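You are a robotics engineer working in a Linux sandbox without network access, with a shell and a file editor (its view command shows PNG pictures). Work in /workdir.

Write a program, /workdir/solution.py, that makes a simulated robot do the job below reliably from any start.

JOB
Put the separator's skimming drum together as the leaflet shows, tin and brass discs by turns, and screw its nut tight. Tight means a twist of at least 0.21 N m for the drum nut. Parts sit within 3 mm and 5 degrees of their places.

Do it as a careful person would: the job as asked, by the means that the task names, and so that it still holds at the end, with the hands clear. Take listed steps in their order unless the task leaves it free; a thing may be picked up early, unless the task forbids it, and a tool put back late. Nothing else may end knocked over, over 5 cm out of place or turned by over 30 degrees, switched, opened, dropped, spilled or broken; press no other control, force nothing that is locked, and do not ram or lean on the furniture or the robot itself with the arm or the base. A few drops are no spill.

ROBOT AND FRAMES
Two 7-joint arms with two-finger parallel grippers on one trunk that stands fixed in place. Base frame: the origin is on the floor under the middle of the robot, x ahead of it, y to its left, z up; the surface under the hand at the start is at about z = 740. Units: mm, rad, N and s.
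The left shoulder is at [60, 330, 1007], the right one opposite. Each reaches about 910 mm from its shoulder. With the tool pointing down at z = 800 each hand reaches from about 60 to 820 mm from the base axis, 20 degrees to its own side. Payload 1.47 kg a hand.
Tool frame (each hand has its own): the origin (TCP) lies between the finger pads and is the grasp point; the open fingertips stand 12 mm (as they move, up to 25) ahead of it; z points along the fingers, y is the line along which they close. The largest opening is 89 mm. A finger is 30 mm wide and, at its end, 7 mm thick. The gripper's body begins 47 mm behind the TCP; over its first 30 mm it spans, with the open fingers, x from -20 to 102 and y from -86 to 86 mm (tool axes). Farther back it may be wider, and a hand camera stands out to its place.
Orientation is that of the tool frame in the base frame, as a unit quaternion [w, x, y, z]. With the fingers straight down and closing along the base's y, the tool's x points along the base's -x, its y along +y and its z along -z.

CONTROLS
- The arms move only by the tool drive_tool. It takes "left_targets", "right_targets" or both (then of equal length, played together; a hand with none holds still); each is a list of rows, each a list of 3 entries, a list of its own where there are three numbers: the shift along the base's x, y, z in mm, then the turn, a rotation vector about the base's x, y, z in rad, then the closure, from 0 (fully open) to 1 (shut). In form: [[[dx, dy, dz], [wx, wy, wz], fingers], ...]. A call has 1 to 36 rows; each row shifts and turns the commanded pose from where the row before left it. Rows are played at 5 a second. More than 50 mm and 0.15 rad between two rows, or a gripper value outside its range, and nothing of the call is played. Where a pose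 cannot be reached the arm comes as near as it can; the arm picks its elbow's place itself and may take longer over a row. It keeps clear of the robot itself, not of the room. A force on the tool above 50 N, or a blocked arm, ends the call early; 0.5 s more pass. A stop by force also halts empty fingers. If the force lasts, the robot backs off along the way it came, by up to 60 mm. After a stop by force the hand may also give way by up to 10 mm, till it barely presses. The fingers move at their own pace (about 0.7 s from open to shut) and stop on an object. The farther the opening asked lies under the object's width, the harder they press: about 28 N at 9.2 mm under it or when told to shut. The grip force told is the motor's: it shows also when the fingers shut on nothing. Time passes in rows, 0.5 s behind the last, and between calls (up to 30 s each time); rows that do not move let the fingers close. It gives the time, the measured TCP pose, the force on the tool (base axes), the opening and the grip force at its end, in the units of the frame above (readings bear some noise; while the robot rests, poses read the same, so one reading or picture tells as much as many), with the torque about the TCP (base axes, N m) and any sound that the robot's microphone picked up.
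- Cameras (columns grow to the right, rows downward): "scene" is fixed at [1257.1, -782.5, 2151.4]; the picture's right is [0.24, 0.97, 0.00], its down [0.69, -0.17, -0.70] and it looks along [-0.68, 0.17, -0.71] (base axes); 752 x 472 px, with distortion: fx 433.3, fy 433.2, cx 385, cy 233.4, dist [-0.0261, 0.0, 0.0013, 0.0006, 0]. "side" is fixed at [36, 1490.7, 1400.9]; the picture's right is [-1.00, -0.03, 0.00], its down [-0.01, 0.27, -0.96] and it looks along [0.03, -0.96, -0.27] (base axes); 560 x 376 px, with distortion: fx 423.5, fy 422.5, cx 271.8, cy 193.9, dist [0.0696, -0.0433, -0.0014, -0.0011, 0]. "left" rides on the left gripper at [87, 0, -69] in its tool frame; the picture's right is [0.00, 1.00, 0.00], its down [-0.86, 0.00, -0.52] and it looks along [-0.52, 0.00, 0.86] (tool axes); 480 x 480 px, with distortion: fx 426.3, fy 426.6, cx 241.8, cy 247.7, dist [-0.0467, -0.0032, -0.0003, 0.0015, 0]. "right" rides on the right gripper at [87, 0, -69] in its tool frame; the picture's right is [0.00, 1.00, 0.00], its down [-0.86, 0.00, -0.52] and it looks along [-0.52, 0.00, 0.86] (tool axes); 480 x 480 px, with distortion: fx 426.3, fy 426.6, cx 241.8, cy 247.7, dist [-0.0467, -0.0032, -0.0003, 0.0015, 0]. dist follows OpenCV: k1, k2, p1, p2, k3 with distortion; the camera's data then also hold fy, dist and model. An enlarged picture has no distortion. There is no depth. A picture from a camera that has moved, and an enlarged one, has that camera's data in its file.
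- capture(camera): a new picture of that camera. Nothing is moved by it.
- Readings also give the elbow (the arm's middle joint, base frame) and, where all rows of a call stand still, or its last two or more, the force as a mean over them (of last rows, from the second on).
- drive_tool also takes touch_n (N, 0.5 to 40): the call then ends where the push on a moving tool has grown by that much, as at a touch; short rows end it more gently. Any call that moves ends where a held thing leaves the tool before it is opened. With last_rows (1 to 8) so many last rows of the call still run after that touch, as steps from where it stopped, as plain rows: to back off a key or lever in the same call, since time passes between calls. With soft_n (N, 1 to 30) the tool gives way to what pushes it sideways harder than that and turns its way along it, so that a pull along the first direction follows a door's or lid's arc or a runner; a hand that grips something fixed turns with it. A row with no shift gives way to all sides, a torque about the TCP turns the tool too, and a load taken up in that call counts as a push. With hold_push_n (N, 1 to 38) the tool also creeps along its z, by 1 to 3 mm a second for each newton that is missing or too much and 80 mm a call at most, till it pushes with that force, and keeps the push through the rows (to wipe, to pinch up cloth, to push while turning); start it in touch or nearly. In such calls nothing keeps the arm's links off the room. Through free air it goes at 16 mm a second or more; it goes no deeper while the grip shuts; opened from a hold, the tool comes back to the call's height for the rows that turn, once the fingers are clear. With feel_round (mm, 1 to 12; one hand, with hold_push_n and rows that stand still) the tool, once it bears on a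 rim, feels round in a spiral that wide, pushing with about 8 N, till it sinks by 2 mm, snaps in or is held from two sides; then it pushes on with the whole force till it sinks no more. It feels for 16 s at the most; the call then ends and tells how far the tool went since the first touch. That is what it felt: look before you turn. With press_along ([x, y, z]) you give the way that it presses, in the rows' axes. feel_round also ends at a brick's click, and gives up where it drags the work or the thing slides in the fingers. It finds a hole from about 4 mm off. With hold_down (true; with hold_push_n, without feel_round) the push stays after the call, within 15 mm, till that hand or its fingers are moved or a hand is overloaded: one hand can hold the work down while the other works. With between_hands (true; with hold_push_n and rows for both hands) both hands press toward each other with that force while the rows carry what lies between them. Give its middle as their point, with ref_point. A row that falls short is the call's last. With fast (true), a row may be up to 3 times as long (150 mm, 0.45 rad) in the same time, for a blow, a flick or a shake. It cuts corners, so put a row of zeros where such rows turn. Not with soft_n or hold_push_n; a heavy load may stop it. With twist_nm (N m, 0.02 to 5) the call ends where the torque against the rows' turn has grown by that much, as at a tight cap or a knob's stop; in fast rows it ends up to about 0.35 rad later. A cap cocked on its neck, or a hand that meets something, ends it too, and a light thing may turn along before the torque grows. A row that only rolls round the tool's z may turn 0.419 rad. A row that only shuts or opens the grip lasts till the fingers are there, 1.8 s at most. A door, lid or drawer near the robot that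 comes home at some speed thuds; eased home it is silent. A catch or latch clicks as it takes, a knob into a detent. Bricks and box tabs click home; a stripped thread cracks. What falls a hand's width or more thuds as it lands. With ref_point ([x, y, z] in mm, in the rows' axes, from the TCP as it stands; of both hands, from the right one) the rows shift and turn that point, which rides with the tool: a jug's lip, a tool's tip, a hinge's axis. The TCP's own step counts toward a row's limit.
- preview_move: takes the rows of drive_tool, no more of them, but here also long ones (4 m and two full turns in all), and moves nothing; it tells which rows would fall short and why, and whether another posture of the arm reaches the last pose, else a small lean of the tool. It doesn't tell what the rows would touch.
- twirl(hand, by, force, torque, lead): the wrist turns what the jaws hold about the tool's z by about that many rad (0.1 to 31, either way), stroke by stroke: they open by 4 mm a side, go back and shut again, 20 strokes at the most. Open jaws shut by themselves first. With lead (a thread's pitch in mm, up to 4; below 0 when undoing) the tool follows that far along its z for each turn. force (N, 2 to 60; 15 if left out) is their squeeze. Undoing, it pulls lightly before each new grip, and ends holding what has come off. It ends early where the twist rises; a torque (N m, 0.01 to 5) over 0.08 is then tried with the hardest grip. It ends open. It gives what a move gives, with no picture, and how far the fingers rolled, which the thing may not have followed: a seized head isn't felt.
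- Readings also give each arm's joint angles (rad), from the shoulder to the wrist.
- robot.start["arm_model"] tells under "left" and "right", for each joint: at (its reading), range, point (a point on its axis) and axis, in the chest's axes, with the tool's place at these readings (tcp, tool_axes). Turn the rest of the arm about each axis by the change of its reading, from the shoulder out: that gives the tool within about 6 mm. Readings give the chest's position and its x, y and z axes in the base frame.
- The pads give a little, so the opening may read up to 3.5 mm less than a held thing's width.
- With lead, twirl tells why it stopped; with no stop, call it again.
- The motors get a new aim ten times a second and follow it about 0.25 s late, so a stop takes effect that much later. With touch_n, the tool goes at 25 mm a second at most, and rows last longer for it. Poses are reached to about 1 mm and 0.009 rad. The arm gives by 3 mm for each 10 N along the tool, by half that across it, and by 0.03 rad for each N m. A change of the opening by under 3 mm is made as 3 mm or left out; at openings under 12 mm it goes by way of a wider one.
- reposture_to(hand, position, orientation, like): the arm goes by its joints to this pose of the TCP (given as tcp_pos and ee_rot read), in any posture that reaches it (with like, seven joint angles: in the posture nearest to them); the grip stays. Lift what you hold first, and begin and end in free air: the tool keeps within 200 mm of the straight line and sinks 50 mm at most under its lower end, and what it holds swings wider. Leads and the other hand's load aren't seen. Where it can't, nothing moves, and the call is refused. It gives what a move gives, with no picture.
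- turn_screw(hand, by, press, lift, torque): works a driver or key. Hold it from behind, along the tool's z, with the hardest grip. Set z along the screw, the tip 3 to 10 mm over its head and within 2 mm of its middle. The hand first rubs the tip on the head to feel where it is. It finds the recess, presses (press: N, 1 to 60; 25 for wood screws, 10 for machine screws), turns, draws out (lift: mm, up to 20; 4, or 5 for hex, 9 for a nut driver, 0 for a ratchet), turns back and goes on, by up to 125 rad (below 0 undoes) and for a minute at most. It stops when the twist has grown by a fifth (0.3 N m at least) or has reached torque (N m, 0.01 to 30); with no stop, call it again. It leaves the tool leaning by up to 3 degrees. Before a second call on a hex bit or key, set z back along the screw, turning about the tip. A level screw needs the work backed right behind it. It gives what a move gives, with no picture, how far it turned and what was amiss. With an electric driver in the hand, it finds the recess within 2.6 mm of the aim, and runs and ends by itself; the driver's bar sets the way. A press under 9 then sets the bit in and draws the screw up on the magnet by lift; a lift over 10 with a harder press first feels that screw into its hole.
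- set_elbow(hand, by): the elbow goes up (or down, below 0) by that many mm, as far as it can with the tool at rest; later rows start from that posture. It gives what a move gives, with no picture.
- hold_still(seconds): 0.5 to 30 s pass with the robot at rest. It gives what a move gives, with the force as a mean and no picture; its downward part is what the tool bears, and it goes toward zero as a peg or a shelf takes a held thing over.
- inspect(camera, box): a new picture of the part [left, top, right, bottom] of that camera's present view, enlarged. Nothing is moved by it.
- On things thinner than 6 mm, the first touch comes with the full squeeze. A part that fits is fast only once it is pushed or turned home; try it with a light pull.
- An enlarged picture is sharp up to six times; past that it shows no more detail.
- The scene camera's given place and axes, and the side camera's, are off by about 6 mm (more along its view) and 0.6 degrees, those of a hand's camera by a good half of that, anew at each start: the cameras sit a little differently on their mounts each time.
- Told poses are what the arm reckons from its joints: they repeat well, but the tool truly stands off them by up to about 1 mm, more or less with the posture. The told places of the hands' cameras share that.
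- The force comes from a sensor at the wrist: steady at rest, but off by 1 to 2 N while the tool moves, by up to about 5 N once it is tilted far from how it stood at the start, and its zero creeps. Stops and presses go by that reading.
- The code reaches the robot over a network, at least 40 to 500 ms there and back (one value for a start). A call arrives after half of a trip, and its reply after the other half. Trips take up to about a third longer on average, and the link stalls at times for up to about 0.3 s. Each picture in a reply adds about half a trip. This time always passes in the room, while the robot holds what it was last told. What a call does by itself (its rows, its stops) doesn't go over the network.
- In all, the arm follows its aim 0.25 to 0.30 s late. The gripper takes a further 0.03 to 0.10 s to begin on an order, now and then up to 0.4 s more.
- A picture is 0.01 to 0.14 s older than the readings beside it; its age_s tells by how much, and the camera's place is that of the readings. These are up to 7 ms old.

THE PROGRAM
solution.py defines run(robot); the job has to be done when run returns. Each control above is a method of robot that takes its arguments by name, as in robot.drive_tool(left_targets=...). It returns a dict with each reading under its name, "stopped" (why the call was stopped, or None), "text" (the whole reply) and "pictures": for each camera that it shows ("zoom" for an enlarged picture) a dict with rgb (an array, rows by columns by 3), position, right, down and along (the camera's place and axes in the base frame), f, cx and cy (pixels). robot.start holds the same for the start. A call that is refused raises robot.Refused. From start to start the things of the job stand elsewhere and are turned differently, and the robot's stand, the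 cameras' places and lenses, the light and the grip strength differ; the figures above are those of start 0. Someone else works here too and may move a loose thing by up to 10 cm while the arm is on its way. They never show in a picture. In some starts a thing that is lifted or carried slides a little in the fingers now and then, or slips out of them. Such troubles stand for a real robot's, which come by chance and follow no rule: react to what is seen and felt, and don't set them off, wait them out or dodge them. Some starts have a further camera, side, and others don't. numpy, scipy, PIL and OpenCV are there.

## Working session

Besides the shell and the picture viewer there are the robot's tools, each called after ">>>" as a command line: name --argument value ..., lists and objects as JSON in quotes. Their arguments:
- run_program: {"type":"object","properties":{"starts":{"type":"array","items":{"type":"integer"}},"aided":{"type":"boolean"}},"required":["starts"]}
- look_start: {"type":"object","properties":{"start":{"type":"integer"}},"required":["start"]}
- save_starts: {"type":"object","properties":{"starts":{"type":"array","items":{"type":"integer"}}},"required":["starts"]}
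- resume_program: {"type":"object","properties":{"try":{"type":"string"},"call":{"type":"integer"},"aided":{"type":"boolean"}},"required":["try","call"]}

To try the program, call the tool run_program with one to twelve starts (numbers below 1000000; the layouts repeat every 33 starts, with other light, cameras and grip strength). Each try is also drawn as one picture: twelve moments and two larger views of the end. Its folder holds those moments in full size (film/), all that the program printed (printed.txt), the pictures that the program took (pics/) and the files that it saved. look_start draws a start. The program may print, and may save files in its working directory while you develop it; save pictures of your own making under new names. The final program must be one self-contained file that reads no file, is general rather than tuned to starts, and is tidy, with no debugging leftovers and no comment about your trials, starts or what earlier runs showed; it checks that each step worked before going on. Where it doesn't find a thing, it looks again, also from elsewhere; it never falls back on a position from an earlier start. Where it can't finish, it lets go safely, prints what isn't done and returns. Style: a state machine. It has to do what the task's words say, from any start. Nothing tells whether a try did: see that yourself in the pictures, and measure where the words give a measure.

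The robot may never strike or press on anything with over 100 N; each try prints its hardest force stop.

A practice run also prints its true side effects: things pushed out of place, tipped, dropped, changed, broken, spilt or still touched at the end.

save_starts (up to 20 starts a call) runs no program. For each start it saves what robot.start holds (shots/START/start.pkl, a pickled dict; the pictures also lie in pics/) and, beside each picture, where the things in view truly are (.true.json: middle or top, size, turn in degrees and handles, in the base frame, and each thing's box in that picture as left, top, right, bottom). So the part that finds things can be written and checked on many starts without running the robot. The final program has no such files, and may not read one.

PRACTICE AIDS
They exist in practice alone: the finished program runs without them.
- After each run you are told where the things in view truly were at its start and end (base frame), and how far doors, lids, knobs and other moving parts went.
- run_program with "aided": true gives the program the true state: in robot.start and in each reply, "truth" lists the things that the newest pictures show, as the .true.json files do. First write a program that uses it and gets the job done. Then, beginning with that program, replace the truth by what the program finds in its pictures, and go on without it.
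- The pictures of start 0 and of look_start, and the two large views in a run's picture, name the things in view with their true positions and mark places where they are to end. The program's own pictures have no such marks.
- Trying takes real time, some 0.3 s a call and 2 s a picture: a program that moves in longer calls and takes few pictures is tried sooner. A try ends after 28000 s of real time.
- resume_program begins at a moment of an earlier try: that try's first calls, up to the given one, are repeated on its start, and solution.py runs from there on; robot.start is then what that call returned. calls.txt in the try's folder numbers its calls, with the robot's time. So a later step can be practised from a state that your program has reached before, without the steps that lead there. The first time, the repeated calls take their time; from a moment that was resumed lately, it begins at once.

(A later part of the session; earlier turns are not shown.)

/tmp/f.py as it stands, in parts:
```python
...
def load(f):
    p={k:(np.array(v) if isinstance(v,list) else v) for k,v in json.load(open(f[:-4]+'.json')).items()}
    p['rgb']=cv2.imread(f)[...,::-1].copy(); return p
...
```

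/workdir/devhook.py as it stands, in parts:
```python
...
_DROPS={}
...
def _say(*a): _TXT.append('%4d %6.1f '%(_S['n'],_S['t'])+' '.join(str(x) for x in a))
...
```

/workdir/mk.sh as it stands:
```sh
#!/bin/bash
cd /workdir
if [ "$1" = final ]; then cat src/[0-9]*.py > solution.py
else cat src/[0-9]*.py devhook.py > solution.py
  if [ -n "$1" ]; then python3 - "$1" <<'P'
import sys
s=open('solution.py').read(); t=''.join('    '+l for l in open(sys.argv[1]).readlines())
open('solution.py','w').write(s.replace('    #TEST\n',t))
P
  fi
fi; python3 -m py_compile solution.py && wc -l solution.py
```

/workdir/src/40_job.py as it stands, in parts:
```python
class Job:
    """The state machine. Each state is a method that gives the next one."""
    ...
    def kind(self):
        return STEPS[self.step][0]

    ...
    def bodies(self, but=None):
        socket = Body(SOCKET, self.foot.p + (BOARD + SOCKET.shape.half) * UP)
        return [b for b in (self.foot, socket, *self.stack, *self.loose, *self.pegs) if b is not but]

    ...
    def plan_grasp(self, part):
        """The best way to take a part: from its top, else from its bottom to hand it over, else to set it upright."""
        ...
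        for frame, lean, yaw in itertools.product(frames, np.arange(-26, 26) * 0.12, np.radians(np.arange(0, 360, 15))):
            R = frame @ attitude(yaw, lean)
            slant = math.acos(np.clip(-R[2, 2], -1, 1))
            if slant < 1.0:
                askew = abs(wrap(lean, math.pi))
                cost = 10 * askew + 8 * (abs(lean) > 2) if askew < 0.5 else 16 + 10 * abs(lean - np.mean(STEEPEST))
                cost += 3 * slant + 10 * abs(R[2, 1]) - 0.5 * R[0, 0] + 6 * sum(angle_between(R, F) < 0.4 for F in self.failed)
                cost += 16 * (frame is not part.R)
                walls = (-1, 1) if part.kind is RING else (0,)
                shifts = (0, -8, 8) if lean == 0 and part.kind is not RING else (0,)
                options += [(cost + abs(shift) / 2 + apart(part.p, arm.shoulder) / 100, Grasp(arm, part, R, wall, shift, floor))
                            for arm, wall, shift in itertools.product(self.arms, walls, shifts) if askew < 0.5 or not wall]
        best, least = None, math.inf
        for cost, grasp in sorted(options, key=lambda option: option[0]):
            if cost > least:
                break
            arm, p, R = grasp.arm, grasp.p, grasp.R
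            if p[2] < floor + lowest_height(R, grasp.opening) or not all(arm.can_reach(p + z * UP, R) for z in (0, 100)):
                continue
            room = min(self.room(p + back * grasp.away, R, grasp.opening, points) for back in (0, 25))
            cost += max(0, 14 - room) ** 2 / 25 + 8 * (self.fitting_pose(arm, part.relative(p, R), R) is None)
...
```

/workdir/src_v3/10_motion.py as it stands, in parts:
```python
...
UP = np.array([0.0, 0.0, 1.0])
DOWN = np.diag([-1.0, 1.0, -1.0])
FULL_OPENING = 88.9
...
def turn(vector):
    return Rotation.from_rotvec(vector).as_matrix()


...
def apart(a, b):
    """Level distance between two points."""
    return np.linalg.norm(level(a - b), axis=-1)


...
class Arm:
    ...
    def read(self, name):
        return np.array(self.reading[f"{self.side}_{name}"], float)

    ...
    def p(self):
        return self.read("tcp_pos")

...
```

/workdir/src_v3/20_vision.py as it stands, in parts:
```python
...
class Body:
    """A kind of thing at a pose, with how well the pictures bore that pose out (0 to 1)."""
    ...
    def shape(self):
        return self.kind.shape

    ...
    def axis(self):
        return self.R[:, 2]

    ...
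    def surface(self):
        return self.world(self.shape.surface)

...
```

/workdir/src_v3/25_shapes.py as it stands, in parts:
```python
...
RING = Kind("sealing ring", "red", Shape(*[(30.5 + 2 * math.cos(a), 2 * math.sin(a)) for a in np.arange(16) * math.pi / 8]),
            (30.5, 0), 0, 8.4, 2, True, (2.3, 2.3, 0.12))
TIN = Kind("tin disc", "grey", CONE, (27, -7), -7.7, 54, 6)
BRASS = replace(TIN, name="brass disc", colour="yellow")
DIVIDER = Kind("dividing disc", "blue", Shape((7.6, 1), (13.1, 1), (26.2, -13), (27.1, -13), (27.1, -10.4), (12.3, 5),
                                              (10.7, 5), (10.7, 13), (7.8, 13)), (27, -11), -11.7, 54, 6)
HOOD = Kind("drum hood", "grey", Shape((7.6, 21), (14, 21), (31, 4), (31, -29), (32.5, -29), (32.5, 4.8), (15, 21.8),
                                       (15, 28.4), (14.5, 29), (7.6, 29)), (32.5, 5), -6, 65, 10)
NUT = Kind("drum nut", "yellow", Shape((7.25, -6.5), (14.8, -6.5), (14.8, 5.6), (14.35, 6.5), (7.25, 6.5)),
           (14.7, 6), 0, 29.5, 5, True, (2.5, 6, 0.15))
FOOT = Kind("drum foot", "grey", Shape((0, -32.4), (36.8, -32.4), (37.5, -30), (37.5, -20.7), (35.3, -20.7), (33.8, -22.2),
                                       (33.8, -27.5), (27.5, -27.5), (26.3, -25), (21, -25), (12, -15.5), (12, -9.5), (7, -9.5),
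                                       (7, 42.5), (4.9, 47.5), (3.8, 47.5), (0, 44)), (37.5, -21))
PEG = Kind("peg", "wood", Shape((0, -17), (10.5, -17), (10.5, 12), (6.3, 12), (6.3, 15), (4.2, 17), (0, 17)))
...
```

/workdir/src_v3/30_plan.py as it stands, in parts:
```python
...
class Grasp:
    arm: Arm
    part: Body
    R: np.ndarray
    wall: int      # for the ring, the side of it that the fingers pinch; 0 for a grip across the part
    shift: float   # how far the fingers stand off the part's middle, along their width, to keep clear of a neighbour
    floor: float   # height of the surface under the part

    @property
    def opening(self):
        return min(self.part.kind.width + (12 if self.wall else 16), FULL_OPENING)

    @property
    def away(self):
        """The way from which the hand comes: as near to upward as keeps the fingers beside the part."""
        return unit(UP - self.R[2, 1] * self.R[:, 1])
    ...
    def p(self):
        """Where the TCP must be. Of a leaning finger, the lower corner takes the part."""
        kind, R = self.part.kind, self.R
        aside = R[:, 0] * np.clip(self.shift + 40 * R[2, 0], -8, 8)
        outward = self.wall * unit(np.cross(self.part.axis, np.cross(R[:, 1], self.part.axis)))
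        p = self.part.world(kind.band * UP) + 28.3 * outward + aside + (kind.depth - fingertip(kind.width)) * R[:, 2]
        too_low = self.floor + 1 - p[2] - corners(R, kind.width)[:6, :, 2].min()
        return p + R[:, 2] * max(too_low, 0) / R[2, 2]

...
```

>>> run_program --starts '[208,209,210,211]' --aided true

```text
start 208: the program ran to its end; ended at 1139 s after 587 calls; force stops 0; side effects: drum hood was dropped, not set down; picture: runs/050_start208/film.png
truly, at the start (base frame, mm): sealing ring middle [730.0, 130.0, 762.0], turned -90.0 degrees; tin disc middle [555.0, 125.0, 775.0], turned -90.0 degrees; brass disc middle [555.0, -105.0, 775.0], turned -90.0 degrees; tin disc middle [555.0, 215.0, 775.0], turned -90.0 degrees; brass disc middle [555.0, -195.0, 775.0], turned -90.0 degrees; tin disc middle [640.0, 125.0, 775.0], turned -90.0 degrees; brass disc middle [640.0, -105.0, 775.0], turned -90.0 degrees; tin disc middle [640.0, 215.0, 775.0], turned -90.0 degrees; dividing disc middle [640.0, -195.0, 779.0], turned -90.0 degrees; drum hood middle [751.0, -167.0, 781.0], turned -174.0 degrees; drum nut middle [769.0, -10.0, 758.0], turned -67.0 degrees; drum foot middle [600.0, 10.0, 800.0], turned -90.0 degrees
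truly, at the end (base frame, mm): sealing ring middle [599.0, 9.0, 774.0], turned -92.0 degrees; tin disc middle [600.0, 9.0, 793.0], turned -90.0 degrees; brass disc middle [600.0, 9.0, 797.0], turned -90.0 degrees; tin disc middle [600.0, 9.0, 809.0], turned -80.0 degrees; brass disc middle [600.0, 9.0, 805.0], turned -87.0 degrees; tin disc middle [600.0, 9.0, 786.0], turned -90.0 degrees; brass disc middle [600.0, 9.0, 790.0], turned -90.0 degrees; tin disc middle [600.0, 10.0, 801.0], turned -89.0 degrees; dividing disc middle [599.0, 10.0, 817.0], turned -90.0 degrees; drum hood middle [600.0, 9.0, 806.0], turned -51.0 degrees; work kitchen light switch middle [901.0, 510.0, 1100.0], turned to 14.0 degrees (shut 0.0, open 14.0); hall light switch middle [901.0, 605.0, 1100.0], turned to 14.0 degrees (shut 0.0, open 14.0); key dish middle [765.0, 740.0, 856.0], turned -77.0 degrees
truly, parts that move: work kitchen light switch turns from 0 (shut) to 14 (open) degrees: 14 at the start, 14 to 14 on the way, 14 at the end; hall light switch turns from 0 (shut) to 14 (open) degrees: 14 at the start, 14 to 14 on the way, 14 at the end; brown mailer back wall turns from 90 (shut) to 0 (open) degrees: 0 at the start, 0 to 0 on the way, 0 at the end; brown mailer front wall turns from 90 (shut) to 0 (open) degrees: 0 at the start, 0 to 0 on the way, 0 at the end; brown mailer lid turns from 90 (shut) to 0 (open) degrees: 0 at the start, 0 to 0 on the way, 0 at the end
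step 10

start 209: the program ran to its end; ended at 1153 s after 656 calls; force stops 0; side effects: none; picture: runs/050_start209/film.png
truly, at the start (base frame, mm): sealing ring middle [730.0, 180.0, 762.0], turned -90.0 degrees; tin disc middle [555.0, 175.0, 775.0], turned -90.0 degrees; brass disc middle [555.0, -55.0, 775.0], turned -90.0 degrees; tin disc middle [555.0, 265.0, 775.0], turned -90.0 degrees; brass disc middle [555.0, -145.0, 775.0], turned -90.0 degrees; tin disc middle [640.0, 175.0, 775.0], turned -90.0 degrees; brass disc middle [640.0, -55.0, 775.0], turned -90.0 degrees; tin disc middle [640.0, 265.0, 775.0], turned -90.0 degrees; dividing disc middle [640.0, -145.0, 779.0], turned -90.0 degrees; drum hood middle [722.0, -98.0, 781.0], turned 104.0 degrees; drum nut middle [756.0, 108.0, 758.0], turned 49.0 degrees; key dish middle [765.0, 790.0, 856.0], turned -77.0 degrees; shoe brush middle [712.0, 808.0, 752.0], turned -90.0 degrees; shoe brush drawer middle [709.0, 805.0, 739.0], slid to 0.0 (shut 0.0, open 192.0); drum foot middle [600.0, 60.0, 800.0], turned -90.0 degrees
truly, at the end (base frame, mm): sealing ring middle [599.0, 60.0, 774.0], turned -95.0 degrees; tin disc middle [600.0, 61.0, 793.0], turned -92.0 degrees; brass disc middle [600.0, 61.0, 797.0], turned -92.0 degrees; tin disc middle [600.0, 61.0, 809.0], turned -99.0 degrees; brass disc middle [600.0, 61.0, 805.0], turned -99.0 degrees; tin disc middle [600.0, 60.0, 786.0], turned -91.0 degrees; brass disc middle [600.0, 60.0, 789.0], turned -92.0 degrees; dividing disc middle [600.0, 60.0, 817.0], turned -89.0 degrees; drum hood middle [599.0, 61.0, 805.0], turned 123.0 degrees; drum nut middle [756.0, 108.0, 758.0], turned 49.0 degrees; drum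 foot middle [600.0, 60.0, 800.0], turned -90.0 degrees; drying board middle [640.0, 60.0, 763.0], turned -90.0 degrees
truly, parts that move: shoe brush drawer slides from 0 (shut) to 192 (open) mm: 0 at the start, 0 to 0 on the way, 0 at the end
step 10

start 210: the program ran to its end; ended at 1242 s after 620 calls; force stops 0; side effects: none; picture: runs/050_start210/film.png
truly, at the start (base frame, mm): sealing ring middle [730.0, 130.0, 762.0], turned -90.0 degrees; tin disc middle [555.0, 125.0, 775.0], turned -90.0 degrees; brass disc middle [555.0, -105.0, 775.0], turned -90.0 degrees; tin disc middle [555.0, 215.0, 775.0], turned -90.0 degrees; brass disc middle [555.0, -195.0, 775.0], turned -90.0 degrees; tin disc middle [640.0, 125.0, 775.0], turned -90.0 degrees; brass disc middle [640.0, -105.0, 775.0], turned -90.0 degrees; tin disc middle [640.0, 215.0, 775.0], turned -90.0 degrees; dividing disc middle [640.0, -195.0, 779.0], turned -90.0 degrees; drum hood middle [724.0, -207.0, 781.0], turned -66.0 degrees; drum nut middle [725.0, 10.0, 758.0], turned -90.0 degrees; drum foot middle [600.0, 10.0, 800.0], turned -90.0 degrees; drying board middle [640.0, 10.0, 763.0], turned -90.0 degrees
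truly, at the end (base frame, mm): sealing ring middle [601.0, 9.0, 774.0], turned -97.0 degrees; tin disc middle [600.0, 9.0, 793.0], turned -82.0 degrees; brass disc middle [600.0, 9.0, 797.0], turned -82.0 degrees; tin disc middle [600.0, 9.0, 809.0], turned -80.0 degrees; brass disc middle [600.0, 9.0, 805.0], turned -80.0 degrees; tin disc middle [600.0, 9.0, 786.0], turned -82.0 degrees; brass disc middle [600.0, 9.0, 789.0], turned -82.0 degrees; tin disc middle [600.0, 9.0, 801.0], turned -80.0 degrees; dividing disc middle [600.0, 9.0, 817.0], turned -82.0 degrees; drum hood middle [600.0, 9.0, 805.0], turned 5.0 degrees; drum nut middle [708.0, -79.0, 758.0], turned -104.0 degrees; key dish middle [765.0, 740.0, 856.0], turned -77.0 degrees
step 10

start 211: the program ran to its end; ended at 931 s after 489 calls; force stops 0; side effects: none; picture: runs/050_start211/film.png
truly, at the start (base frame, mm): sealing ring middle [730.0, 180.0, 762.0], turned -90.0 degrees; tin disc middle [555.0, 175.0, 775.0], turned -90.0 degrees; brass disc middle [555.0, -55.0, 775.0], turned -90.0 degrees; tin disc middle [555.0, 265.0, 775.0], turned -90.0 degrees; brass disc middle [555.0, -145.0, 775.0], turned -90.0 degrees; tin disc middle [640.0, 175.0, 775.0], turned -90.0 degrees; brass disc middle [640.0, -55.0, 775.0], turned -90.0 degrees; tin disc middle [640.0, 265.0, 775.0], turned -90.0 degrees; dividing disc middle [640.0, -145.0, 779.0], turned -90.0 degrees; drum hood middle [745.0, -115.0, 781.0], turned -177.0 degrees; drum nut middle [763.0, 59.0, 758.0], turned 72.0 degrees; drum foot middle [600.0, 60.0, 800.0], turned -90.0 degrees; drying board middle [640.0, 60.0, 763.0], turned -90.0 degrees
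truly, at the end (base frame, mm): sealing ring middle [600.0, 61.0, 774.0], turned -90.0 degrees; tin disc middle [600.0, 60.0, 793.0], turned -86.0 degrees; brass disc middle [600.0, 60.0, 797.0], turned -86.0 degrees; tin disc middle [600.0, 60.0, 809.0], turned -89.0 degrees; brass disc middle [600.0, 59.0, 805.0], turned -89.0 degrees; tin disc middle [600.0, 59.0, 786.0], turned -87.0 degrees; brass disc middle [600.0, 59.0, 789.0], turned -87.0 degrees; tin disc middle [600.0, 60.0, 801.0], turned -86.0 degrees; dividing disc middle [600.0, 60.0, 817.0], turned -89.0 degrees; drum hood middle [651.0, -102.0, 785.0], turned -93.0 degrees; drum nut middle [763.0, 59.0, 758.0], turned 72.0 degrees; work kitchen light switch middle [901.0, 560.0, 1100.0], turned to 14.0 degrees (shut 0.0, open 14.0); drum foot middle [600.0, 60.0, 800.0], turned -90.0 degrees; drying board middle [640.0, 60.0, 763.0], turned -90.0 degrees; hall light switch middle [901.0, 655.0, 1100.0], turned to 14.0 degrees (shut 0.0, open 14.0)
truly, parts that move: work kitchen light switch turns from 0 (shut) to 14 (open) degrees: 14 at the start, 14 to 14 on the way, 14 at the end; hall light switch turns from 0 (shut) to 14 (open) degrees: 14 at the start, 14 to 14 on the way, 14 at the end; brown mailer left outer wall turns from 90 (shut) to 0 (open) degrees: 0 at the start, 0 to 0 on the way, 0 at the end; brown mailer front wall turns from 90 (shut) to 0 (open) degrees: 0 at the start, 0 to 0 on the way, 0 at the end; brown mailer lid turns from 90 (shut) to 0 (open) degrees: 0 at the start, 0 to 0 on the way, 0 at the end; brown mailer tuck flap turns from 90 (shut) to 0 (open) degrees: 0 at the start, 0 to 0 on the way, 0 at the end
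Not done: drum hood, drum nut and tightening the nut
give_up 9 924.2
step 9
```

```bash
cd /workdir && python3 drops.py 050 -v
```

```text
050_start208 step 9 call 226 +48 [604.2, 8.7, 900.3] los che S PICK car set S PICK car
050_start208 step 9 call 275 +53 [599.0, 9.6, 901.3] los che S PICK car set S PICK car
050_start208 step 9 call 329 +18 [600.3, 10.2, 901.6] los che cho app gri dra OK
050_start208 step 9 call 385 +27 [599.0, 9.3, 898.2] los che S PICK car
050_start208 step 9 call 413 +48 [600.0, 10.3, 899.9] los che S PICK car set S PICK car
050_start208 step 9 call 462 +39 [611.7, -16.4, 898.2] los che S PICK tur car
050_start208 step 9 call 502 +19 [593.6, 12.4, 918.4] los che cho app gri dra OK
050_start208 step 9 call 555 +27 [617.5, -11.6, 900.3] los che S PICK car
050_start208 step 9 call 583 +1 [599.7, 10.6, 900.6] los che OK
050_start209 step 9 call 226 +19 [600.5, 62.5, 898.9] los che cho app gri dra OK
050_start209 step 9 call 297 +18 [600.8, 60.0, 899.6] los che cho app gri dra OK
050_start209 step 9 call 341 +39 [613.6, 87.4, 898.4] los che S cho app S PICK car
050_start209 step 9 call 381 +1 [601.1, 60.4, 898.4] los che OK
050_start209 step 9 call 425 +18 [600.1, 61.1, 899.5] los che cho app gri dra OK
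050_start209 step 9 call 486 +27 [600.5, 60.5, 899.7] los che S PICK car
050_start209 step 9 call 514 +1 [599.7, 61.2, 898.9] los che OK
050_start209 step 9 call 558 +1 [599.2, 59.9, 899.1] los che OK
050_start209 step 9 call 602 +18 [599.7, 60.8, 897.7] los che cho app gri dra OK
050_start210 step 9 call 228 +1 [599.1, 8.5, 899.4] los che OK
050_start210 step 9 call 273 +48 [599.8, 9.1, 898.8] los che S PICK car set S PICK car
050_start210 step 9 call 322 +27 [599.7, 8.8, 898.0] los che S PICK car
050_start210 step 9 call 350 +18 [601.0, 9.2, 899.6] los che cho app gri dra OK
050_start210 step 9 call 402 +1 [600.2, 9.9, 898.0] los che OK
050_start210 step 9 call 435 +54 [605.3, 7.4, 899.3] los che S PICK car set S PICK car
050_start210 step 9 call 490 +1 [599.9, 8.1, 898.9] los che OK
050_start210 step 9 call 534 +47 [599.7, 8.9, 899.2] los che S PICK car set S PICK car
050_start210 step 9 call 582 +35 [600.5, 8.7, 899.5] los che S PICK PUT OK
050_start211 step 9 call 223 +49 [603.6, 61.0, 899.1] los che S PICK car set S PICK car
050_start211 step 9 call 273 +38 [635.5, -15.6, 896.8] los S PICK car set S PICK car
050_start211 step 9 call 312 +27 [612.7, 85.5, 897.2] los che S PICK car
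050_start211 step 9 call 340 +26 [600.6, 60.1, 896.9] los che S cho app gri dra OK
050_start211 step 9 call 400 +88 [613.1, 86.6, 897.4] los che (S cho)x12 cho giv fin
{'drops': 32, 'bad': 0}
```

```bash
cd /workdir && awk '$1>=400 && $1<=432' runs/050_start211/trace.txt | cut -c1-190 | grep -v "pic\*1" | head -40; python3 - <<'P'
import pickle,numpy as np
np.set_printoptions(precision=2,suppress=True)
log=pickle.load(open('runs/050_start211/log.pkl','rb'))
print(len(log))
for i in range(len(log)-4,len(log)):
    e=log[i]; print(i,e['tag'],[(f[0],f[3],f[4][:,2],round(f[5],2)) for f in e['fits'][:1]])
print([(o[0],o[1]) for o in log[-1]['fits'][0][7]])
P
cat plantest.py | head -60
```

```text
 400  701.9    yaws [(786, -87), (789, -87), (793, -86), (797, -86), (801, -86), (805, -89), (809, -89), (817, -89)]
 400  701.9     drive_tool left [613.1, 86.6, 897.4] F [0.0, 0.0, 0.0] w 55.2 gf 0.1 induced drop  
 400  701.9 LOST 9 try 4
 401  703.5 CHECK 9 try 0
 403  704.7   pic 110 drum foot [599.4  59.8 799.1] d [-0.1  0.  -0.2] tilt 0.0 q 0.77 grey err [-0.6 -0.2 -0.9] (tilt 0 yaw -90.0)
 403  704.7   pic 110 drum hood [597.8  63.8 802.9] d [-1.7  3.9 -1.5] tilt 1.5 q 0.29 grey err [-53.2 165.8  17.9] (tilt 90 yaw -93.0)
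 405  707.8   pic 111 drum foot [599.5  60.1 799.3] d [0.1 0.3 0.2] tilt 0.0 q 0.83 grey err [-0.5  0.1 -0.7] (tilt 0 yaw -90.0)
 405  707.8   pic 110 drum hood [600.7  59.3 805.6] d [ 1.2 -0.8  1. ] tilt 2.9 q 0.36 grey err [-50.3 161.3  20.6] (tilt 90 yaw -93.0)
 407  712.7   pic 112 drum foot [599.9  59.4 799.1] d [ 0.4 -0.7 -0.1] tilt 0.0 q 0.81 grey err [-0.1 -0.6 -0.9] (tilt 0 yaw -90.0)
 407  712.7   pic 110 drum hood [601.3  58.4 804.3] d [ 1.4 -1.  -0.2] tilt 2.7 q 0.28 grey err [-49.7 160.4  19.3] (tilt 90 yaw -93.0)
 411  717.8   pic*2 113 drum hood [601.4  59.7 799.8] d [ 1.4  0.3 -9.7] tilt 91.6 q 0.41 grey err [-49.6 161.7  14.8] (tilt 90 yaw -93.0)
 411  717.8   pic*2 113 drum hood [599.4  63.4 790.1] d [ -0.5   4.  -46.5] tilt 175.1 q 0.41 grey err [-51.6 165.4   5.1] (tilt 90 yaw -93.0)
 411  717.8 CHOOSE 9 try 0
 411  717.8 SEARCH 9 try 1
 417  739.9   pic*2 116 drum hood [602.9  60.6 782.8] d [  0.4  -2.8 -14.1] tilt 91.3 q 0.51 grey err [-48.1 162.6  -2.2] (tilt 90 yaw -93.0)
 422  752.3   pic*2 118 drum hood [ 650.9 -102.6  784.6] d [-4.7 16.9  8.5] tilt 90.2 q 0.76 grey err [-0.1 -0.6 -0.4] (tilt 90 yaw -93.0)
 422  752.3 CHOOSE 9 try 1
 422  752.3 CHOOSE 9 try 2
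 422  752.3 SEARCH 9 try 3
 428  767.0   pic*2 121 drum hood [ 651.  -102.2  784.8] d [-0.4  0.6 -0.4] tilt 90.2 q 0.83 grey err [-0.  -0.2 -0.2] (tilt 90 yaw -93.0)
 428  767.0 CHOOSE 9 try 3
 428  767.0 CHOOSE 9 try 4
 428  767.0 SEARCH 9 try 5
153
149 search [('drum hood', array([ 650.95, -102.24,  784.76]), array([-1.  ,  0.05, -0.  ]), 0.84)]
150 search [('drum hood', array([ 651.9 , -102.9 ,  786.45]), array([-1.  ,  0.04, -0.01]), 0.76)]
151 search [('drum hood', array([ 650.84, -102.25,  784.49]), array([-1.  ,  0.04, -0.  ]), 0.78)]
152 search [('drum hood', array([ 650.84, -102.25,  784.49]), array([-1.  ,  0.04, -0.  ]), 0.78)]
[('drum foot', array([599.94,  59.38, 799.14])), ('socket', array([599.94,  59.38, 759.14])), ('sealing ring', array([599.94,  59.38, 773.44])), ('tin disc', array([599.94,  59.38, 785.44])), ('brass disc', array([599.94,  59.38, 789.29])), ('tin disc', array([599.94,  59.38, 793.14])), ('brass disc', array([599.94,  59.38, 796.99])), ('tin disc', array([599.94,  59.38, 800.84])), ('brass disc', array([599.94,  59.38, 804.69])), ('tin disc', array([599.94,  59.38, 808.54])), ('dividing disc', array([599.94,  59.38, 816.34])), ('drum nut', array([763.4 ,  57.82, 759.38])), ('peg', array([554.35, 175.18, 769.17])), ('peg', array([555.21, -55.85, 769.17])), ('peg', array([639.61, 175.31, 769.17])), ('peg', array([ 555.05, -146.31,  769.17])), ('peg', array([ 640.6 , -146.04,  769.17])), ('peg', array([640.44, -55.57, 769.17])), ('peg', array([554.3 , 265.4 , 769.17])), ('peg', array([639.46, 265.6 , 769.17]))]
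from dev import *
class Rb:
    start=pickle.load(open('shots/0/start.pkl','rb'))
j=Job(Rb); j.foot=Body(FOOT,np.array([600,10,800.]))
P=[(555,125),(555,215),(640,125),(640,215),(555,-105),(555,-195),(640,-105),(640,-195)]
j.pegs=[Body(PEG,np.array([*p,769.])) for p in P]; j.rails=[np.array([730,130,762.])]; j.dots=math.radians(30)
def setup(step):
    j.step=step; j.loose=[Body(k,np.array([*p,775.]),turn(j.dots*UP)) for k,p in zip([TIN]*4+[BRASS]*3+[DIVIDER],P) if step<8]+[Body(HOOD,np.array([740,-130,781.]))]*(step<9)+[Body(NUT,np.array([760,20,758.5]))]*(step<10)
def show(step,b):
    setup(step); j.loose=[x for x in j.loose if np.linalg.norm(x.p-b.p)>20]+[b]; t=time.time(); g=j.plan_grasp(b)
    if not g: print(b.kind.name,b.p,'NONE',round(time.time()-t,1)); return
    j.arm=g.arm; j.held=b.relative(g.p,g.R); j.loose.remove(b)
    g.arm.reading=dict(g.arm.reading); g.arm.reading[g.arm.side+'_tcp_pos']=g.p; g.arm.reading[g.arm.side+'_ee_rot']=Rotation.from_matrix(g.R).as_quat()[[3,0,1,2]]
    fp=j.fitting_pose(g.arm,j.held,g.R); s=''
    if fp is None:
        sd=j.plan_set_down(); s='NO SETDOWN' if sd is None else f'set {sd[0].round()} z{sd[1][:,2]} tilt {math.degrees(j.held.carried(*sd).tilt):.0f} drop {j.held.carried(*sd).surface[:,2].min()-752:.0f}'
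    print(b.kind.name[:9],b.p,g.arm.side,g.p.round(1),'z',g.R[:,2],'x',g.R[:,0],g.wall,s,round(time.time()-t,1)); j.held=None
A=lambda *a:np.array(a,float)
show(0,Body(RING,A(730,130,762))); show(0,Body(RING,A(690,20,754)))
show(1,Body(TIN,A(640,125,775),turn(j.dots*UP))); show(1,Body(TIN,A(555,215,775),turn(j.dots*UP)))
show(1,Body(TIN,A(690,40,761))); show(1,Body(TIN,A(690,40,761),DOWN)); show(1,Body(TIN,A(530,10,761),DOWN)); show(1,Body(TIN,A(598,70,770),turn(A(-0.6,0,0))))
show(9,Body(HOOD,A(766,-207,781))); show(9,Body(HOOD,A(700,-20,784.5),turn(A(1.57,0,0)))); show(9,Body(HOOD,A(700,-20,784.5),turn(A(0,1.57,0)))); show(9,Body(HOOD,A(700,-20,784.5),turn(A(0,-1.57,0)))); show(9,Body(HOOD,A(700,-20,781),DOWN))
show(10,Body(NUT,A(775,10,758.5))); show(10,Body(NUT,A(725,10,758.5))); show(10,Body(NUT,A(655,10,758.5))); show(10,Body(NUT,A(700,10,767),turn(A(1.57,0,0))));show(10,Body(NUT,A(795,10,746.5)));show(10,Body(NUT,A(470,10,746.5)))
print()
for p in ((477,13),(484,60),(484,200),(484,-250),(600,306),(700,-286),(796,100)): show(10,Body(NUT,A(*p,746.5)))
show(1,Body(TIN,A(470,40,749))); show(0,Body(RING,A(462,40,742))); show(9,Body(HOOD,A(460,60,772.5),turn(A(1.57,0,0))))
```

```bash
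cd /workdir && cat > mc.py <<'E'
from dev import *
class Rb:
    start=pickle.load(open('shots/0/start.pkl','rb'))
j=Job(Rb); j.foot=Body(FOOT,np.array([600,10,800.]))
P=[(555,125),(555,215),(640,125),(640,215),(555,-105),(555,-195),(640,-105),(640,-195)]
j.pegs=[Body(PEG,np.array([*p,769.])) for p in P]; j.rails=[np.array([730,130,762.])]; j.dots=math.radians(30)
def setup(step):
    j.step=step
    order=[(TIN,P[0]),(BRASS,P[4]),(TIN,P[2]),(BRASS,P[6]),(TIN,P[1]),(BRASS,P[5]),(TIN,P[3]),(DIVIDER,P[7])]
    j.loose=[Body(k,np.array([*p,775.]),turn(j.dots*UP)) for k,p in order[step:]]+[Body(HOOD,np.array([740,-130,781.]))]*(step<9)+[Body(NUT,np.array([760,20,758.5]))]*(step<10)
from scipy.spatial import cKDTree
rng=np.random.default_rng(1)
def sample(step,mode,box):
    setup(step); k=j.kind
    tree=cKDTree(np.concatenate([b.surface for b in j.bodies()]))
    while True:
        R=turn(rng.uniform(0,6.28)*UP)@{'up':np.eye(3),'down':DOWN,'side':turn([math.pi/2,0,0])}[mode]
        b=Body(k,np.array([rng.uniform(*box[0]),rng.uniform(*box[1]),0.]),R)
        b.p[2]=752-b.surface[:,2].min()
        if tree.query(b.surface)[0].min()>2.5 and all(apart(b.p,o.p)>0.75*(k.shape.radius+o.shape.radius) for o in j.bodies()): return b
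if __name__=='__main__':
  for step,mode in ((9,'side'),(9,'up'),(9,'down'),(10,'up'),(10,'side'),(3,'up'),(3,'down'),(0,'up')):
    t=time.time(); bad=[]
    n=int(sys.argv[1])
    for i in range(n):
        b=sample(step,mode,((520,760),(-230,250))); j.loose.append(b)
        if j.plan_grasp(b) is None: bad.append((b.p[:2].round().astype(int).tolist(),round(math.degrees(math.atan2(b.axis[1],b.axis[0]))) if mode=='side' else ''))
    print(j.kind.name,mode,len(bad),'/',n,'%.1fs'%((time.time()-t)/n),bad[:8],flush=True)
E
timeout 550 python3 mc.py 60
```

```text
drum hood side 1 / 60 0.3s [([536, -150], -178)]
drum hood up 0 / 60 0.1s []
drum hood down 0 / 60 0.5s []
drum nut up 0 / 60 0.1s []
drum nut side 14 / 60 0.5s [([548, 40], -173), ([661, 245], 134), ([649, -22], 18), ([642, -77], -15), ([576, -223], 65), ([547, 41], 55), ([594, 126], -96), ([565, 91], 31)]
tin disc up 0 / 60 0.2s []
tin disc down 0 / 60 0.7s []
sealing ring up 0 / 60 0.2s []
```

```bash
cd /workdir && python3 - <<'P'
def edit(f,pairs):
    s=open(f).read()
    for a,b in pairs:
        assert s.count(a)==1,(a,s.count(a)); s=s.replace(a,b)
    open(f,'w').write(s)
edit('src/30_plan.py',[
("""    floor: float   # height of the surface under the part
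""","""    play: float    # how much wider than the part the fingers open
    floor: float   # height of the surface under the part
"""),
("""        return min(self.part.kind.width + (12 if self.wall else 16), FULL_OPENING)
""","""        return self.part.kind.width + self.play
"""),
("""        aside = R[:, 0] * np.clip(self.shift + 40 * R[2, 0], -8, 8)
""","""        aside = R[:, 0] * (self.shift or np.clip(40 * R[2, 0], -8, 8))
"""),
])
edit('src/40_job.py',[
("""                walls = (-1, 1) if part.kind is RING else (0,)
                shifts = (0, -8, 8) if lean == 0 and part.kind is not RING else (0,)
                options += [(cost + abs(shift) / 2 + apart(part.p, arm.shoulder) / 100, Grasp(arm, part, R, wall, shift, floor))
                            for arm, wall, shift in itertools.product(self.arms, walls, shifts) if askew < 0.5 or not wall]
""","""                if part.kind is RING:
                    ways = [(0, wall, 0, 12) for wall in (-1, 1) if askew < 0.5]
                else:
                    shifts = (0, -8, 8, -15, 15) if part.kind is HOOD and askew > 1.2 else (0, -8, 8)
                    ways = [(abs(shift) / 2 + 16 - play, 0, shift, play) for shift in shifts for play in (16, 8)]
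                options += [(cost + extra + apart(part.p, arm.shoulder) / 100, Grasp(arm, part, R, *way, floor))
                            for arm in self.arms for extra, *way in ways]
""")])
P
timeout 550 python3 mc.py 60
```

```text
drum hood side 0 / 60 0.8s []
drum hood up 0 / 60 0.2s []
drum hood down 0 / 60 1.8s []
drum nut up 0 / 60 0.1s []
drum nut side 2 / 60 2.1s [([649, -22], 18), ([642, -77], -15)]
tin disc up 0 / 60 0.2s []
tin disc down 0 / 60 2.2s []
sealing ring up 0 / 60 0.2s []
```

```bash
cd /workdir && python3 - <<'P'
def edit(f,pairs):
    s=open(f).read()
    for a,b in pairs:
        assert s.count(a)==1,(a,s.count(a)); s=s.replace(a,b)
    open(f,'w').write(s)
edit('src/30_plan.py',[
("""        aside = R[:, 0] * (self.shift or np.clip(40 * R[2, 0], -8, 8))
""","""        farthest = max(abs(self.shift), 8)
        aside = R[:, 0] * np.clip(self.shift + 40 * R[2, 0], -farthest, farthest)
"""),
])
P
timeout 550 python3 mc.py 40; cat t_drop4.txt; python3 - <<'P'
import os
os.chdir('/workdir')
exec(open('mc.py').read().split("if __name__")[0])
setup(9); j.foot=Body(FOOT,np.array([600,10,800.]))
b=Body(HOOD,np.array([651,-152.,784.7]),turn(np.array([0,-math.pi/2,0]))); j.loose=[b]
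g=j.plan_grasp(b); print(g and (g.p,g.shift,g.play,g.R))
P
```

```text
drum hood side 0 / 40 1.0s []
drum hood up 0 / 40 0.1s []
drum hood down 0 / 40 1.5s []
drum nut up 0 / 40 0.1s []
drum nut side 2 / 40 1.5s [([638, 94], 167), ([610, 130], 106)]
tin disc up 0 / 40 0.1s []
tin disc down 0 / 40 2.1s []
sealing ring up 0 / 40 0.2s []
_r=_random.Random(round(float(robot.start['left_tcp_pos'][0])*10))
_d=lambda:_r.choice([('carry',1,_r.uniform(.05,.95)),('carry',1,_r.uniform(.05,.95)),('carry',1,_r.uniform(.55,.95)),('lift',2,_r.uniform(.3,1)),('align',1,_r.uniform(.1,.6))])
for _k in range(11): _DROPS[_k]=[_d() for _ in range({0:6,9:4,10:3}.get(_k,2))]
_lost=job.lost
def lost():
    job.tries=0; job.failed=[]; return _lost()
job.lost=lost
def screw():
    job.step+=1; return job.finish
job.screw=screw
_gu=job.give_up
def give_up():
    k=job.kind; _say('GAVEUP',k.name,'missing',job.missing() and job.missing().name,'tries',job.tries)
    if job.held or k is NUT or job.missing() not in (None,k): return _gu()
    job.loose=[b for b in job.loose if b.kind is not k or any(apart(b.p,g.p)<5 for g in job.pegs)]
    del STEPS[job.step]
    for i in range(job.step,len(STEPS)):
        if k in DISCS and STEPS[i][0] in DISCS: STEPS[i]=(STEPS[i][0],STEPS[i][1]-3.85)
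    for i in range(job.step,10): _DROPS[i]=_DROPS[i+1]
    job.tries=job.jams=0; job.failed=[]
    return job.choose
job.give_up=give_up
(array([ 669.13, -148.62,  797.33]), -15, 16, array([[-0.97, -0.  ,  0.25],
       [-0.06,  0.97, -0.25],
       [-0.24, -0.26, -0.94]]))
```

```bash
cd /workdir && cat > t_drop7.txt <<'E'
_r=_random.Random(round(float(robot.start['left_tcp_pos'][0])*10))
_d=lambda:_r.choice([('carry',1,_r.uniform(.05,.95)),('carry',1,_r.uniform(.05,.95)),('carry',1,_r.uniform(.4,.95)),('lift',2,_r.uniform(.3,1)),('align',1,_r.uniform(.1,.6))])
for _k in range(11): _DROPS[_k]=[_d() for _ in range({0:2,9:2,10:12}.get(_k,_r.choice([0,1])))]
_lost=job.lost
def lost():
    job.tries=[0]*11; job.failed=[]; return _lost()
job.lost=lost
_sc=job.screw
def screw():
    if _DROPS[10]:
        job.loose.append(job.place); job.run_down=0.0; _say('AGAIN'); return job.choose
    return _sc()
job.screw=screw
E
./mk.sh t_drop7.txt
```

```text
1338 solution.py
```

>>> run_program --starts '[212,213,214,215,216,217]' --aided true

```text
start 212: the program ran to its end; ended at 2345 s after 1343 calls; force stops 0; side effects: none; picture: runs/051_start212/film.png
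truly, at the start (base frame, mm): sealing ring middle [730.0, 80.0, 762.0], turned -90.0 degrees; tin disc middle [555.0, 75.0, 775.0], turned -90.0 degrees; brass disc middle [555.0, -155.0, 775.0], turned -90.0 degrees; tin disc middle [555.0, 165.0, 775.0], turned -90.0 degrees; brass disc middle [555.0, -245.0, 775.0], turned -90.0 degrees; tin disc middle [640.0, 75.0, 775.0], turned -90.0 degrees; brass disc middle [640.0, -155.0, 775.0], turned -90.0 degrees; tin disc middle [640.0, 165.0, 775.0], turned -90.0 degrees; dividing disc middle [640.0, -245.0, 779.0], turned -90.0 degrees; drum hood middle [757.0, -183.0, 781.0], turned 92.0 degrees; drum foot middle [600.0, -40.0, 800.0], turned -90.0 degrees
truly, at the end (base frame, mm): sealing ring middle [594.0, -40.0, 783.0], turned -74.0 degrees; brass disc middle [588.0, -40.0, 797.0], turned -89.0 degrees; dividing disc middle [579.0, -40.0, 824.0], turned -88.0 degrees; drum hood middle [583.0, -40.0, 812.0], turned -105.0 degrees; drum nut middle [803.0, -34.0, 754.0], turned 0.0 degrees; key dish middle [765.0, 690.0, 856.0], turned -77.0 degrees; hall light switch middle [901.0, 555.0, 1100.0], turned to 14.0 degrees (shut 0.0, open 14.0); drum foot middle [585.0, -40.0, 808.0], turned -90.0 degrees; shoe brush drawer middle [709.0, 705.0, 739.0], slid to 0.0 (shut 0.0, open 192.0); drying board middle [640.0, -40.0, 763.0], turned -90.0 degrees
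truly, parts that move: hall light switch turns from 0 (shut) to 14 (open) degrees: 14 at the start, 14 to 14 on the way, 14 at the end; shoe brush drawer slides from 0 (shut) to 192 (open) mm: 0 at the start, 0 to 0 on the way, 0 at the end; brown mailer back wall turns from 90 (shut) to 0 (open) degrees: 0 at the start, 0 to 0 on the way, 0 at the end; brown mailer front wall turns from 90 (shut) to 0 (open) degrees: 0 at the start, 0 to 0 on the way, 0 at the end; brown mailer right front ear turns from 90 (shut) to 0 (open) degrees: -0 at the start, -0 to -0 on the way, -0 at the end; brown mailer lid turns from 90 (shut) to 0 (open) degrees: 0 at the start, 0 to 0 on the way, 0 at the end; brown mailer tuck flap turns from 90 (shut) to 0 (open) degrees: 0 at the start, 0 to 0 on the way, 0 at the end; work kitchen light switch turns from 0 (shut) to 14 (open) degrees: 14 at the start, 14 to 14 on the way, 14 at the end
Not done: drum nut and tightening the nut
give_up 10 2340.1
step 10

start 213: the program ran to its end; ended at 2697 s after 1228 calls; force stops 0; side effects: drum nut was dropped, not set down; picture: runs/051_start213/film.png
truly, at the start (base frame, mm): sealing ring middle [730.0, 130.0, 762.0], turned -90.0 degrees; tin disc middle [555.0, 125.0, 775.0], turned -90.0 degrees; brass disc middle [555.0, -105.0, 775.0], turned -90.0 degrees; tin disc middle [555.0, 215.0, 775.0], turned -90.0 degrees; brass disc middle [555.0, -195.0, 775.0], turned -90.0 degrees; tin disc middle [640.0, 125.0, 775.0], turned -90.0 degrees; brass disc middle [640.0, -105.0, 775.0], turned -90.0 degrees; tin disc middle [640.0, 215.0, 775.0], turned -90.0 degrees; dividing disc middle [640.0, -195.0, 779.0], turned -90.0 degrees; drum hood middle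 [730.0, -110.0, 781.0], turned -90.0 degrees; drum nut middle [725.0, 10.0, 758.0], turned -90.0 degrees; drum foot middle [600.0, 10.0, 800.0], turned -90.0 degrees; drying board middle [640.0, 10.0, 763.0], turned -90.0 degrees
truly, at the end (base frame, mm): sealing ring middle [594.0, 11.0, 783.0], turned -76.0 degrees; tin disc middle [587.0, 11.0, 801.0], turned -93.0 degrees; brass disc middle [586.0, 10.0, 805.0], turned -89.0 degrees; tin disc middle [581.0, 10.0, 816.0], turned -90.0 degrees; brass disc middle [583.0, 10.0, 812.0], turned -90.0 degrees; tin disc middle [590.0, 11.0, 794.0], turned -90.0 degrees; brass disc middle [588.0, 10.0, 797.0], turned -93.0 degrees; tin disc middle [584.0, 10.0, 809.0], turned -90.0 degrees; dividing disc middle [579.0, 10.0, 824.0], turned -89.0 degrees; drum hood middle [583.0, 10.0, 812.0], turned -79.0 degrees; drum nut middle [803.0, -12.0, 755.0], turned -3.0 degrees; work kitchen light switch middle [901.0, 510.0, 1100.0], turned to 14.0 degrees (shut 0.0, open 14.0); hall light switch middle [901.0, 605.0, 1100.0], turned to 14.0 degrees (shut 0.0, open 14.0); drum foot middle [585.0, 10.0, 808.0], turned -90.0 degrees
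truly, parts that move: work kitchen light switch turns from 0 (shut) to 14 (open) degrees: 14 at the start, 14 to 14 on the way, 14 at the end; brown mailer right back ear turns from 90 (shut) to 0 (open) degrees: 0 at the start, 0 to 0 on the way, 0 at the end; brown mailer right front ear turns from 90 (shut) to 0 (open) degrees: -0 at the start, -0 to -0 on the way, -0 at the end; brown mailer right outer wall turns from 90 (shut) to 0 (open) degrees: 0 at the start, 0 to 0 on the way, 0 at the end; brown mailer right lid wing turns from 90 (shut) to 0 (open) degrees: 0 at the start, 0 to 0 on the way, 0 at the end; hall light switch turns from 0 (shut) to 14 (open) degrees: 14 at the start, 14 to 14 on the way, 14 at the end
Not done: drum nut and tightening the nut
give_up 10 2691.7
step 10

start 214: the program ran to its end; ended at 954 s after 533 calls; force stops 0; side effects: none; picture: runs/051_start214/film.png
truly, at the start (base frame, mm): sealing ring middle [730.0, 130.0, 762.0], turned -90.0 degrees; tin disc middle [555.0, 125.0, 775.0], turned -90.0 degrees; brass disc middle [555.0, -105.0, 775.0], turned -90.0 degrees; tin disc middle [555.0, 215.0, 775.0], turned -90.0 degrees; brass disc middle [555.0, -195.0, 775.0], turned -90.0 degrees; tin disc middle [640.0, 125.0, 775.0], turned -90.0 degrees; brass disc middle [640.0, -105.0, 775.0], turned -90.0 degrees; tin disc middle [640.0, 215.0, 775.0], turned -90.0 degrees; dividing disc middle [640.0, -195.0, 779.0], turned -90.0 degrees; drum hood middle [727.0, -195.0, 781.0], turned 108.0 degrees; drum nut middle [754.0, 14.0, 758.0], turned -170.0 degrees; drum foot middle [600.0, 10.0, 800.0], turned -90.0 degrees; drying board middle [640.0, 10.0, 763.0], turned -90.0 degrees
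truly, at the end (base frame, mm): 
truly, parts that move: work kitchen light switch turns from 0 (shut) to 14 (open) degrees: 14 at the start, 14 to 14 on the way, 14 at the end; hall light switch turns from 0 (shut) to 14 (open) degrees: 14 at the start, 14 to 14 on the way, 14 at the end; brown mailer right back ear turns from 90 (shut) to 0 (open) degrees: 0 at the start, 0 to 0 on the way, 0 at the end; brown mailer right front ear turns from 90 (shut) to 0 (open) degrees: -0 at the start, -0 to -0 on the way, -0 at the end; brown mailer right outer wall turns from 90 (shut) to 0 (open) degrees: 0 at the start, 0 to 0 on the way, 0 at the end; brown mailer right lid wing turns from 90 (shut) to 0 (open) degrees: 0 at the start, 0 to 0 on the way, 0 at the end
Not done: drum nut and tightening the nut
give_up 10 947.1
step 10

start 215: the program ran to its end; ended at 446 s after 238 calls; force stops 0; side effects: none; picture: runs/051_start215/film.png
truly, at the start (base frame, mm): sealing ring middle [730.0, 180.0, 762.0], turned -90.0 degrees; tin disc middle [555.0, 175.0, 775.0], turned -90.0 degrees; brass disc middle [555.0, -55.0, 775.0], turned -90.0 degrees; tin disc middle [555.0, 265.0, 775.0], turned -90.0 degrees; brass disc middle [555.0, -145.0, 775.0], turned -90.0 degrees; tin disc middle [640.0, 175.0, 775.0], turned -90.0 degrees; brass disc middle [640.0, -55.0, 775.0], turned -90.0 degrees; tin disc middle [640.0, 265.0, 775.0], turned -90.0 degrees; dividing disc middle [640.0, -145.0, 779.0], turned -90.0 degrees; drum hood middle [730.0, -60.0, 781.0], turned -90.0 degrees; drum nut middle [751.0, 80.0, 758.0], turned 0.0 degrees; drum foot middle [600.0, 60.0, 800.0], turned -90.0 degrees; drying board middle [640.0, 60.0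, 763.0], turned -90.0 degrees
truly, at the end (base frame, mm): sealing ring middle [623.0, 174.0, 771.0], turned 155.0 degrees; tin disc middle [555.0, 175.0, 775.0], turned -90.0 degrees; brass disc middle [555.0, -55.0, 775.0], turned -90.0 degrees; tin disc middle [555.0, 265.0, 775.0], turned -90.0 degrees; brass disc middle [555.0, -145.0, 775.0], turned -90.0 degrees; tin disc middle [640.0, 175.0, 775.0], turned -91.0 degrees; brass disc middle [640.0, -55.0, 775.0], turned -90.0 degrees; tin disc middle [640.0, 265.0, 775.0], turned -90.0 degrees; dividing disc middle [640.0, -145.0, 779.0], turned -90.0 degrees; drum hood middle [730.0, -60.0, 781.0], turned -90.0 degrees; drum nut middle [751.0, 80.0, 758.0], turned 0.0 degrees; work kitchen light switch middle [901.0, 560.0, 1100.0], turned to 14.0 degrees (shut 0.0, open 14.0); drum foot middle [600.0, 60.0, 800.0], turned -90.0 degrees; drying board middle [640.0, 60.0, 763.0], turned -90.0 degrees
truly, parts that move: work kitchen light switch turns from 0 (shut) to 14 (open) degrees: 14 at the start, 14 to 14 on the way, 14 at the end
Not done: sealing ring, tin disc, brass disc, tin disc, brass disc, tin disc, brass disc, tin disc, dividing disc, drum hood, drum nut and tightening the nut
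give_up 0 437.6
step 0

start 216: the program ran to its end; ended at 1964 s after 1249 calls; force stops 0; side effects: none; picture: runs/051_start216/film.png
truly, at the start (base frame, mm): sealing ring middle [730.0, 130.0, 762.0], turned -90.0 degrees; tin disc middle [555.0, 125.0, 775.0], turned -90.0 degrees; brass disc middle [555.0, -105.0, 775.0], turned -90.0 degrees; tin disc middle [555.0, 215.0, 775.0], turned -90.0 degrees; brass disc middle [555.0, -195.0, 775.0], turned -90.0 degrees; tin disc middle [640.0, 125.0, 775.0], turned -90.0 degrees; brass disc middle [640.0, -105.0, 775.0], turned -90.0 degrees; tin disc middle [640.0, 215.0, 775.0], turned -90.0 degrees; dividing disc middle [640.0, -195.0, 779.0], turned -90.0 degrees; drum hood middle [730.0, -149.0, 781.0], turned -70.0 degrees; drum nut middle [770.0, 41.0, 758.0], turned 42.0 degrees; drum foot middle [600.0, 10.0, 800.0], turned -90.0 degrees; drying board middle [640.0, 10.0, 763.0], turned -90.0 degrees
truly, at the end (base frame, mm): sealing ring middle [594.0, 11.0, 783.0], turned -94.0 degrees; tin disc middle [587.0, 10.0, 801.0], turned -91.0 degrees; brass disc middle [586.0, 10.0, 805.0], turned -91.0 degrees; tin disc middle [582.0, 10.0, 816.0], turned -90.0 degrees; brass disc middle [583.0, 10.0, 812.0], turned -90.0 degrees; tin disc middle [590.0, 10.0, 794.0], turned -91.0 degrees; brass disc middle [589.0, 11.0, 798.0], turned -91.0 degrees; tin disc middle [584.0, 10.0, 809.0], turned -91.0 degrees; dividing disc middle [579.0, 10.0, 824.0], turned -89.0 degrees; drum hood middle [583.0, 10.0, 812.0], turned -60.0 degrees; drum nut middle [646.0, 6.0, 758.0], turned 83.0 degrees; drum foot middle [585.0, 10.0, 808.0], turned -90.0 degrees
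Not done: drum nut and tightening the nut
give_up 10 1956.9
step 10

start 217: the program ran to its end; ended at 1637 s after 697 calls; force stops 0; side effects: none; picture: runs/051_start217/film.png
truly, at the start (base frame, mm): sealing ring middle [730.0, 130.0, 762.0], turned -90.0 degrees; tin disc middle [555.0, 125.0, 775.0], turned -90.0 degrees; brass disc middle [555.0, -105.0, 775.0], turned -90.0 degrees; tin disc middle [555.0, 215.0, 775.0], turned -90.0 degrees; brass disc middle [555.0, -195.0, 775.0], turned -90.0 degrees; tin disc middle [640.0, 125.0, 775.0], turned -90.0 degrees; brass disc middle [640.0, -105.0, 775.0], turned -90.0 degrees; tin disc middle [640.0, 215.0, 775.0], turned -90.0 degrees; dividing disc middle [640.0, -195.0, 779.0], turned -90.0 degrees; drum hood middle [746.0, -184.0, 781.0], turned -80.0 degrees; drum nut middle [759.0, 44.0, 758.0], turned -24.0 degrees; key dish middle [765.0, 740.0, 856.0], turned -77.0 degrees; drum foot middle [600.0, 10.0, 800.0], turned -90.0 degrees; shoe brush drawer middle [709.0, 755.0, 739.0], slid to 0.0 (shut 0.0, open 192.0); drying board middle [640.0, 10.0, 763.0], turned -90.0 degrees
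truly, at the end (base frame, mm): sealing ring middle [593.0, 9.0, 783.0], turned -117.0 degrees; tin disc middle [587.0, 10.0, 801.0], turned -92.0 degrees; brass disc middle [586.0, 10.0, 805.0], turned -91.0 degrees; tin disc middle [581.0, 10.0, 816.0], turned -89.0 degrees; brass disc middle [583.0, 10.0, 812.0], turned -88.0 degrees; tin disc middle [590.0, 10.0, 794.0], turned -88.0 degrees; brass disc middle [588.0, 10.0, 797.0], turned -89.0 degrees; tin disc middle [584.0, 10.0, 809.0], turned -91.0 degrees; dividing disc middle [579.0, 10.0, 824.0], turned -92.0 degrees; drum hood middle [583.0, 10.0, 812.0], turned -77.0 degrees; drum nut middle [645.0, 13.0, 758.0], turned -159.0 degrees; drum foot middle [585.0, 10.0, 808.0], turned -90.0 degrees
truly, parts that move: shoe brush drawer slides from 0 (shut) to 192 (open) mm: 0 at the start, 0 to 0 on the way, 0 at the end
Not done: drum nut and tightening the nut
give_up 10 1632.4
step 10
```

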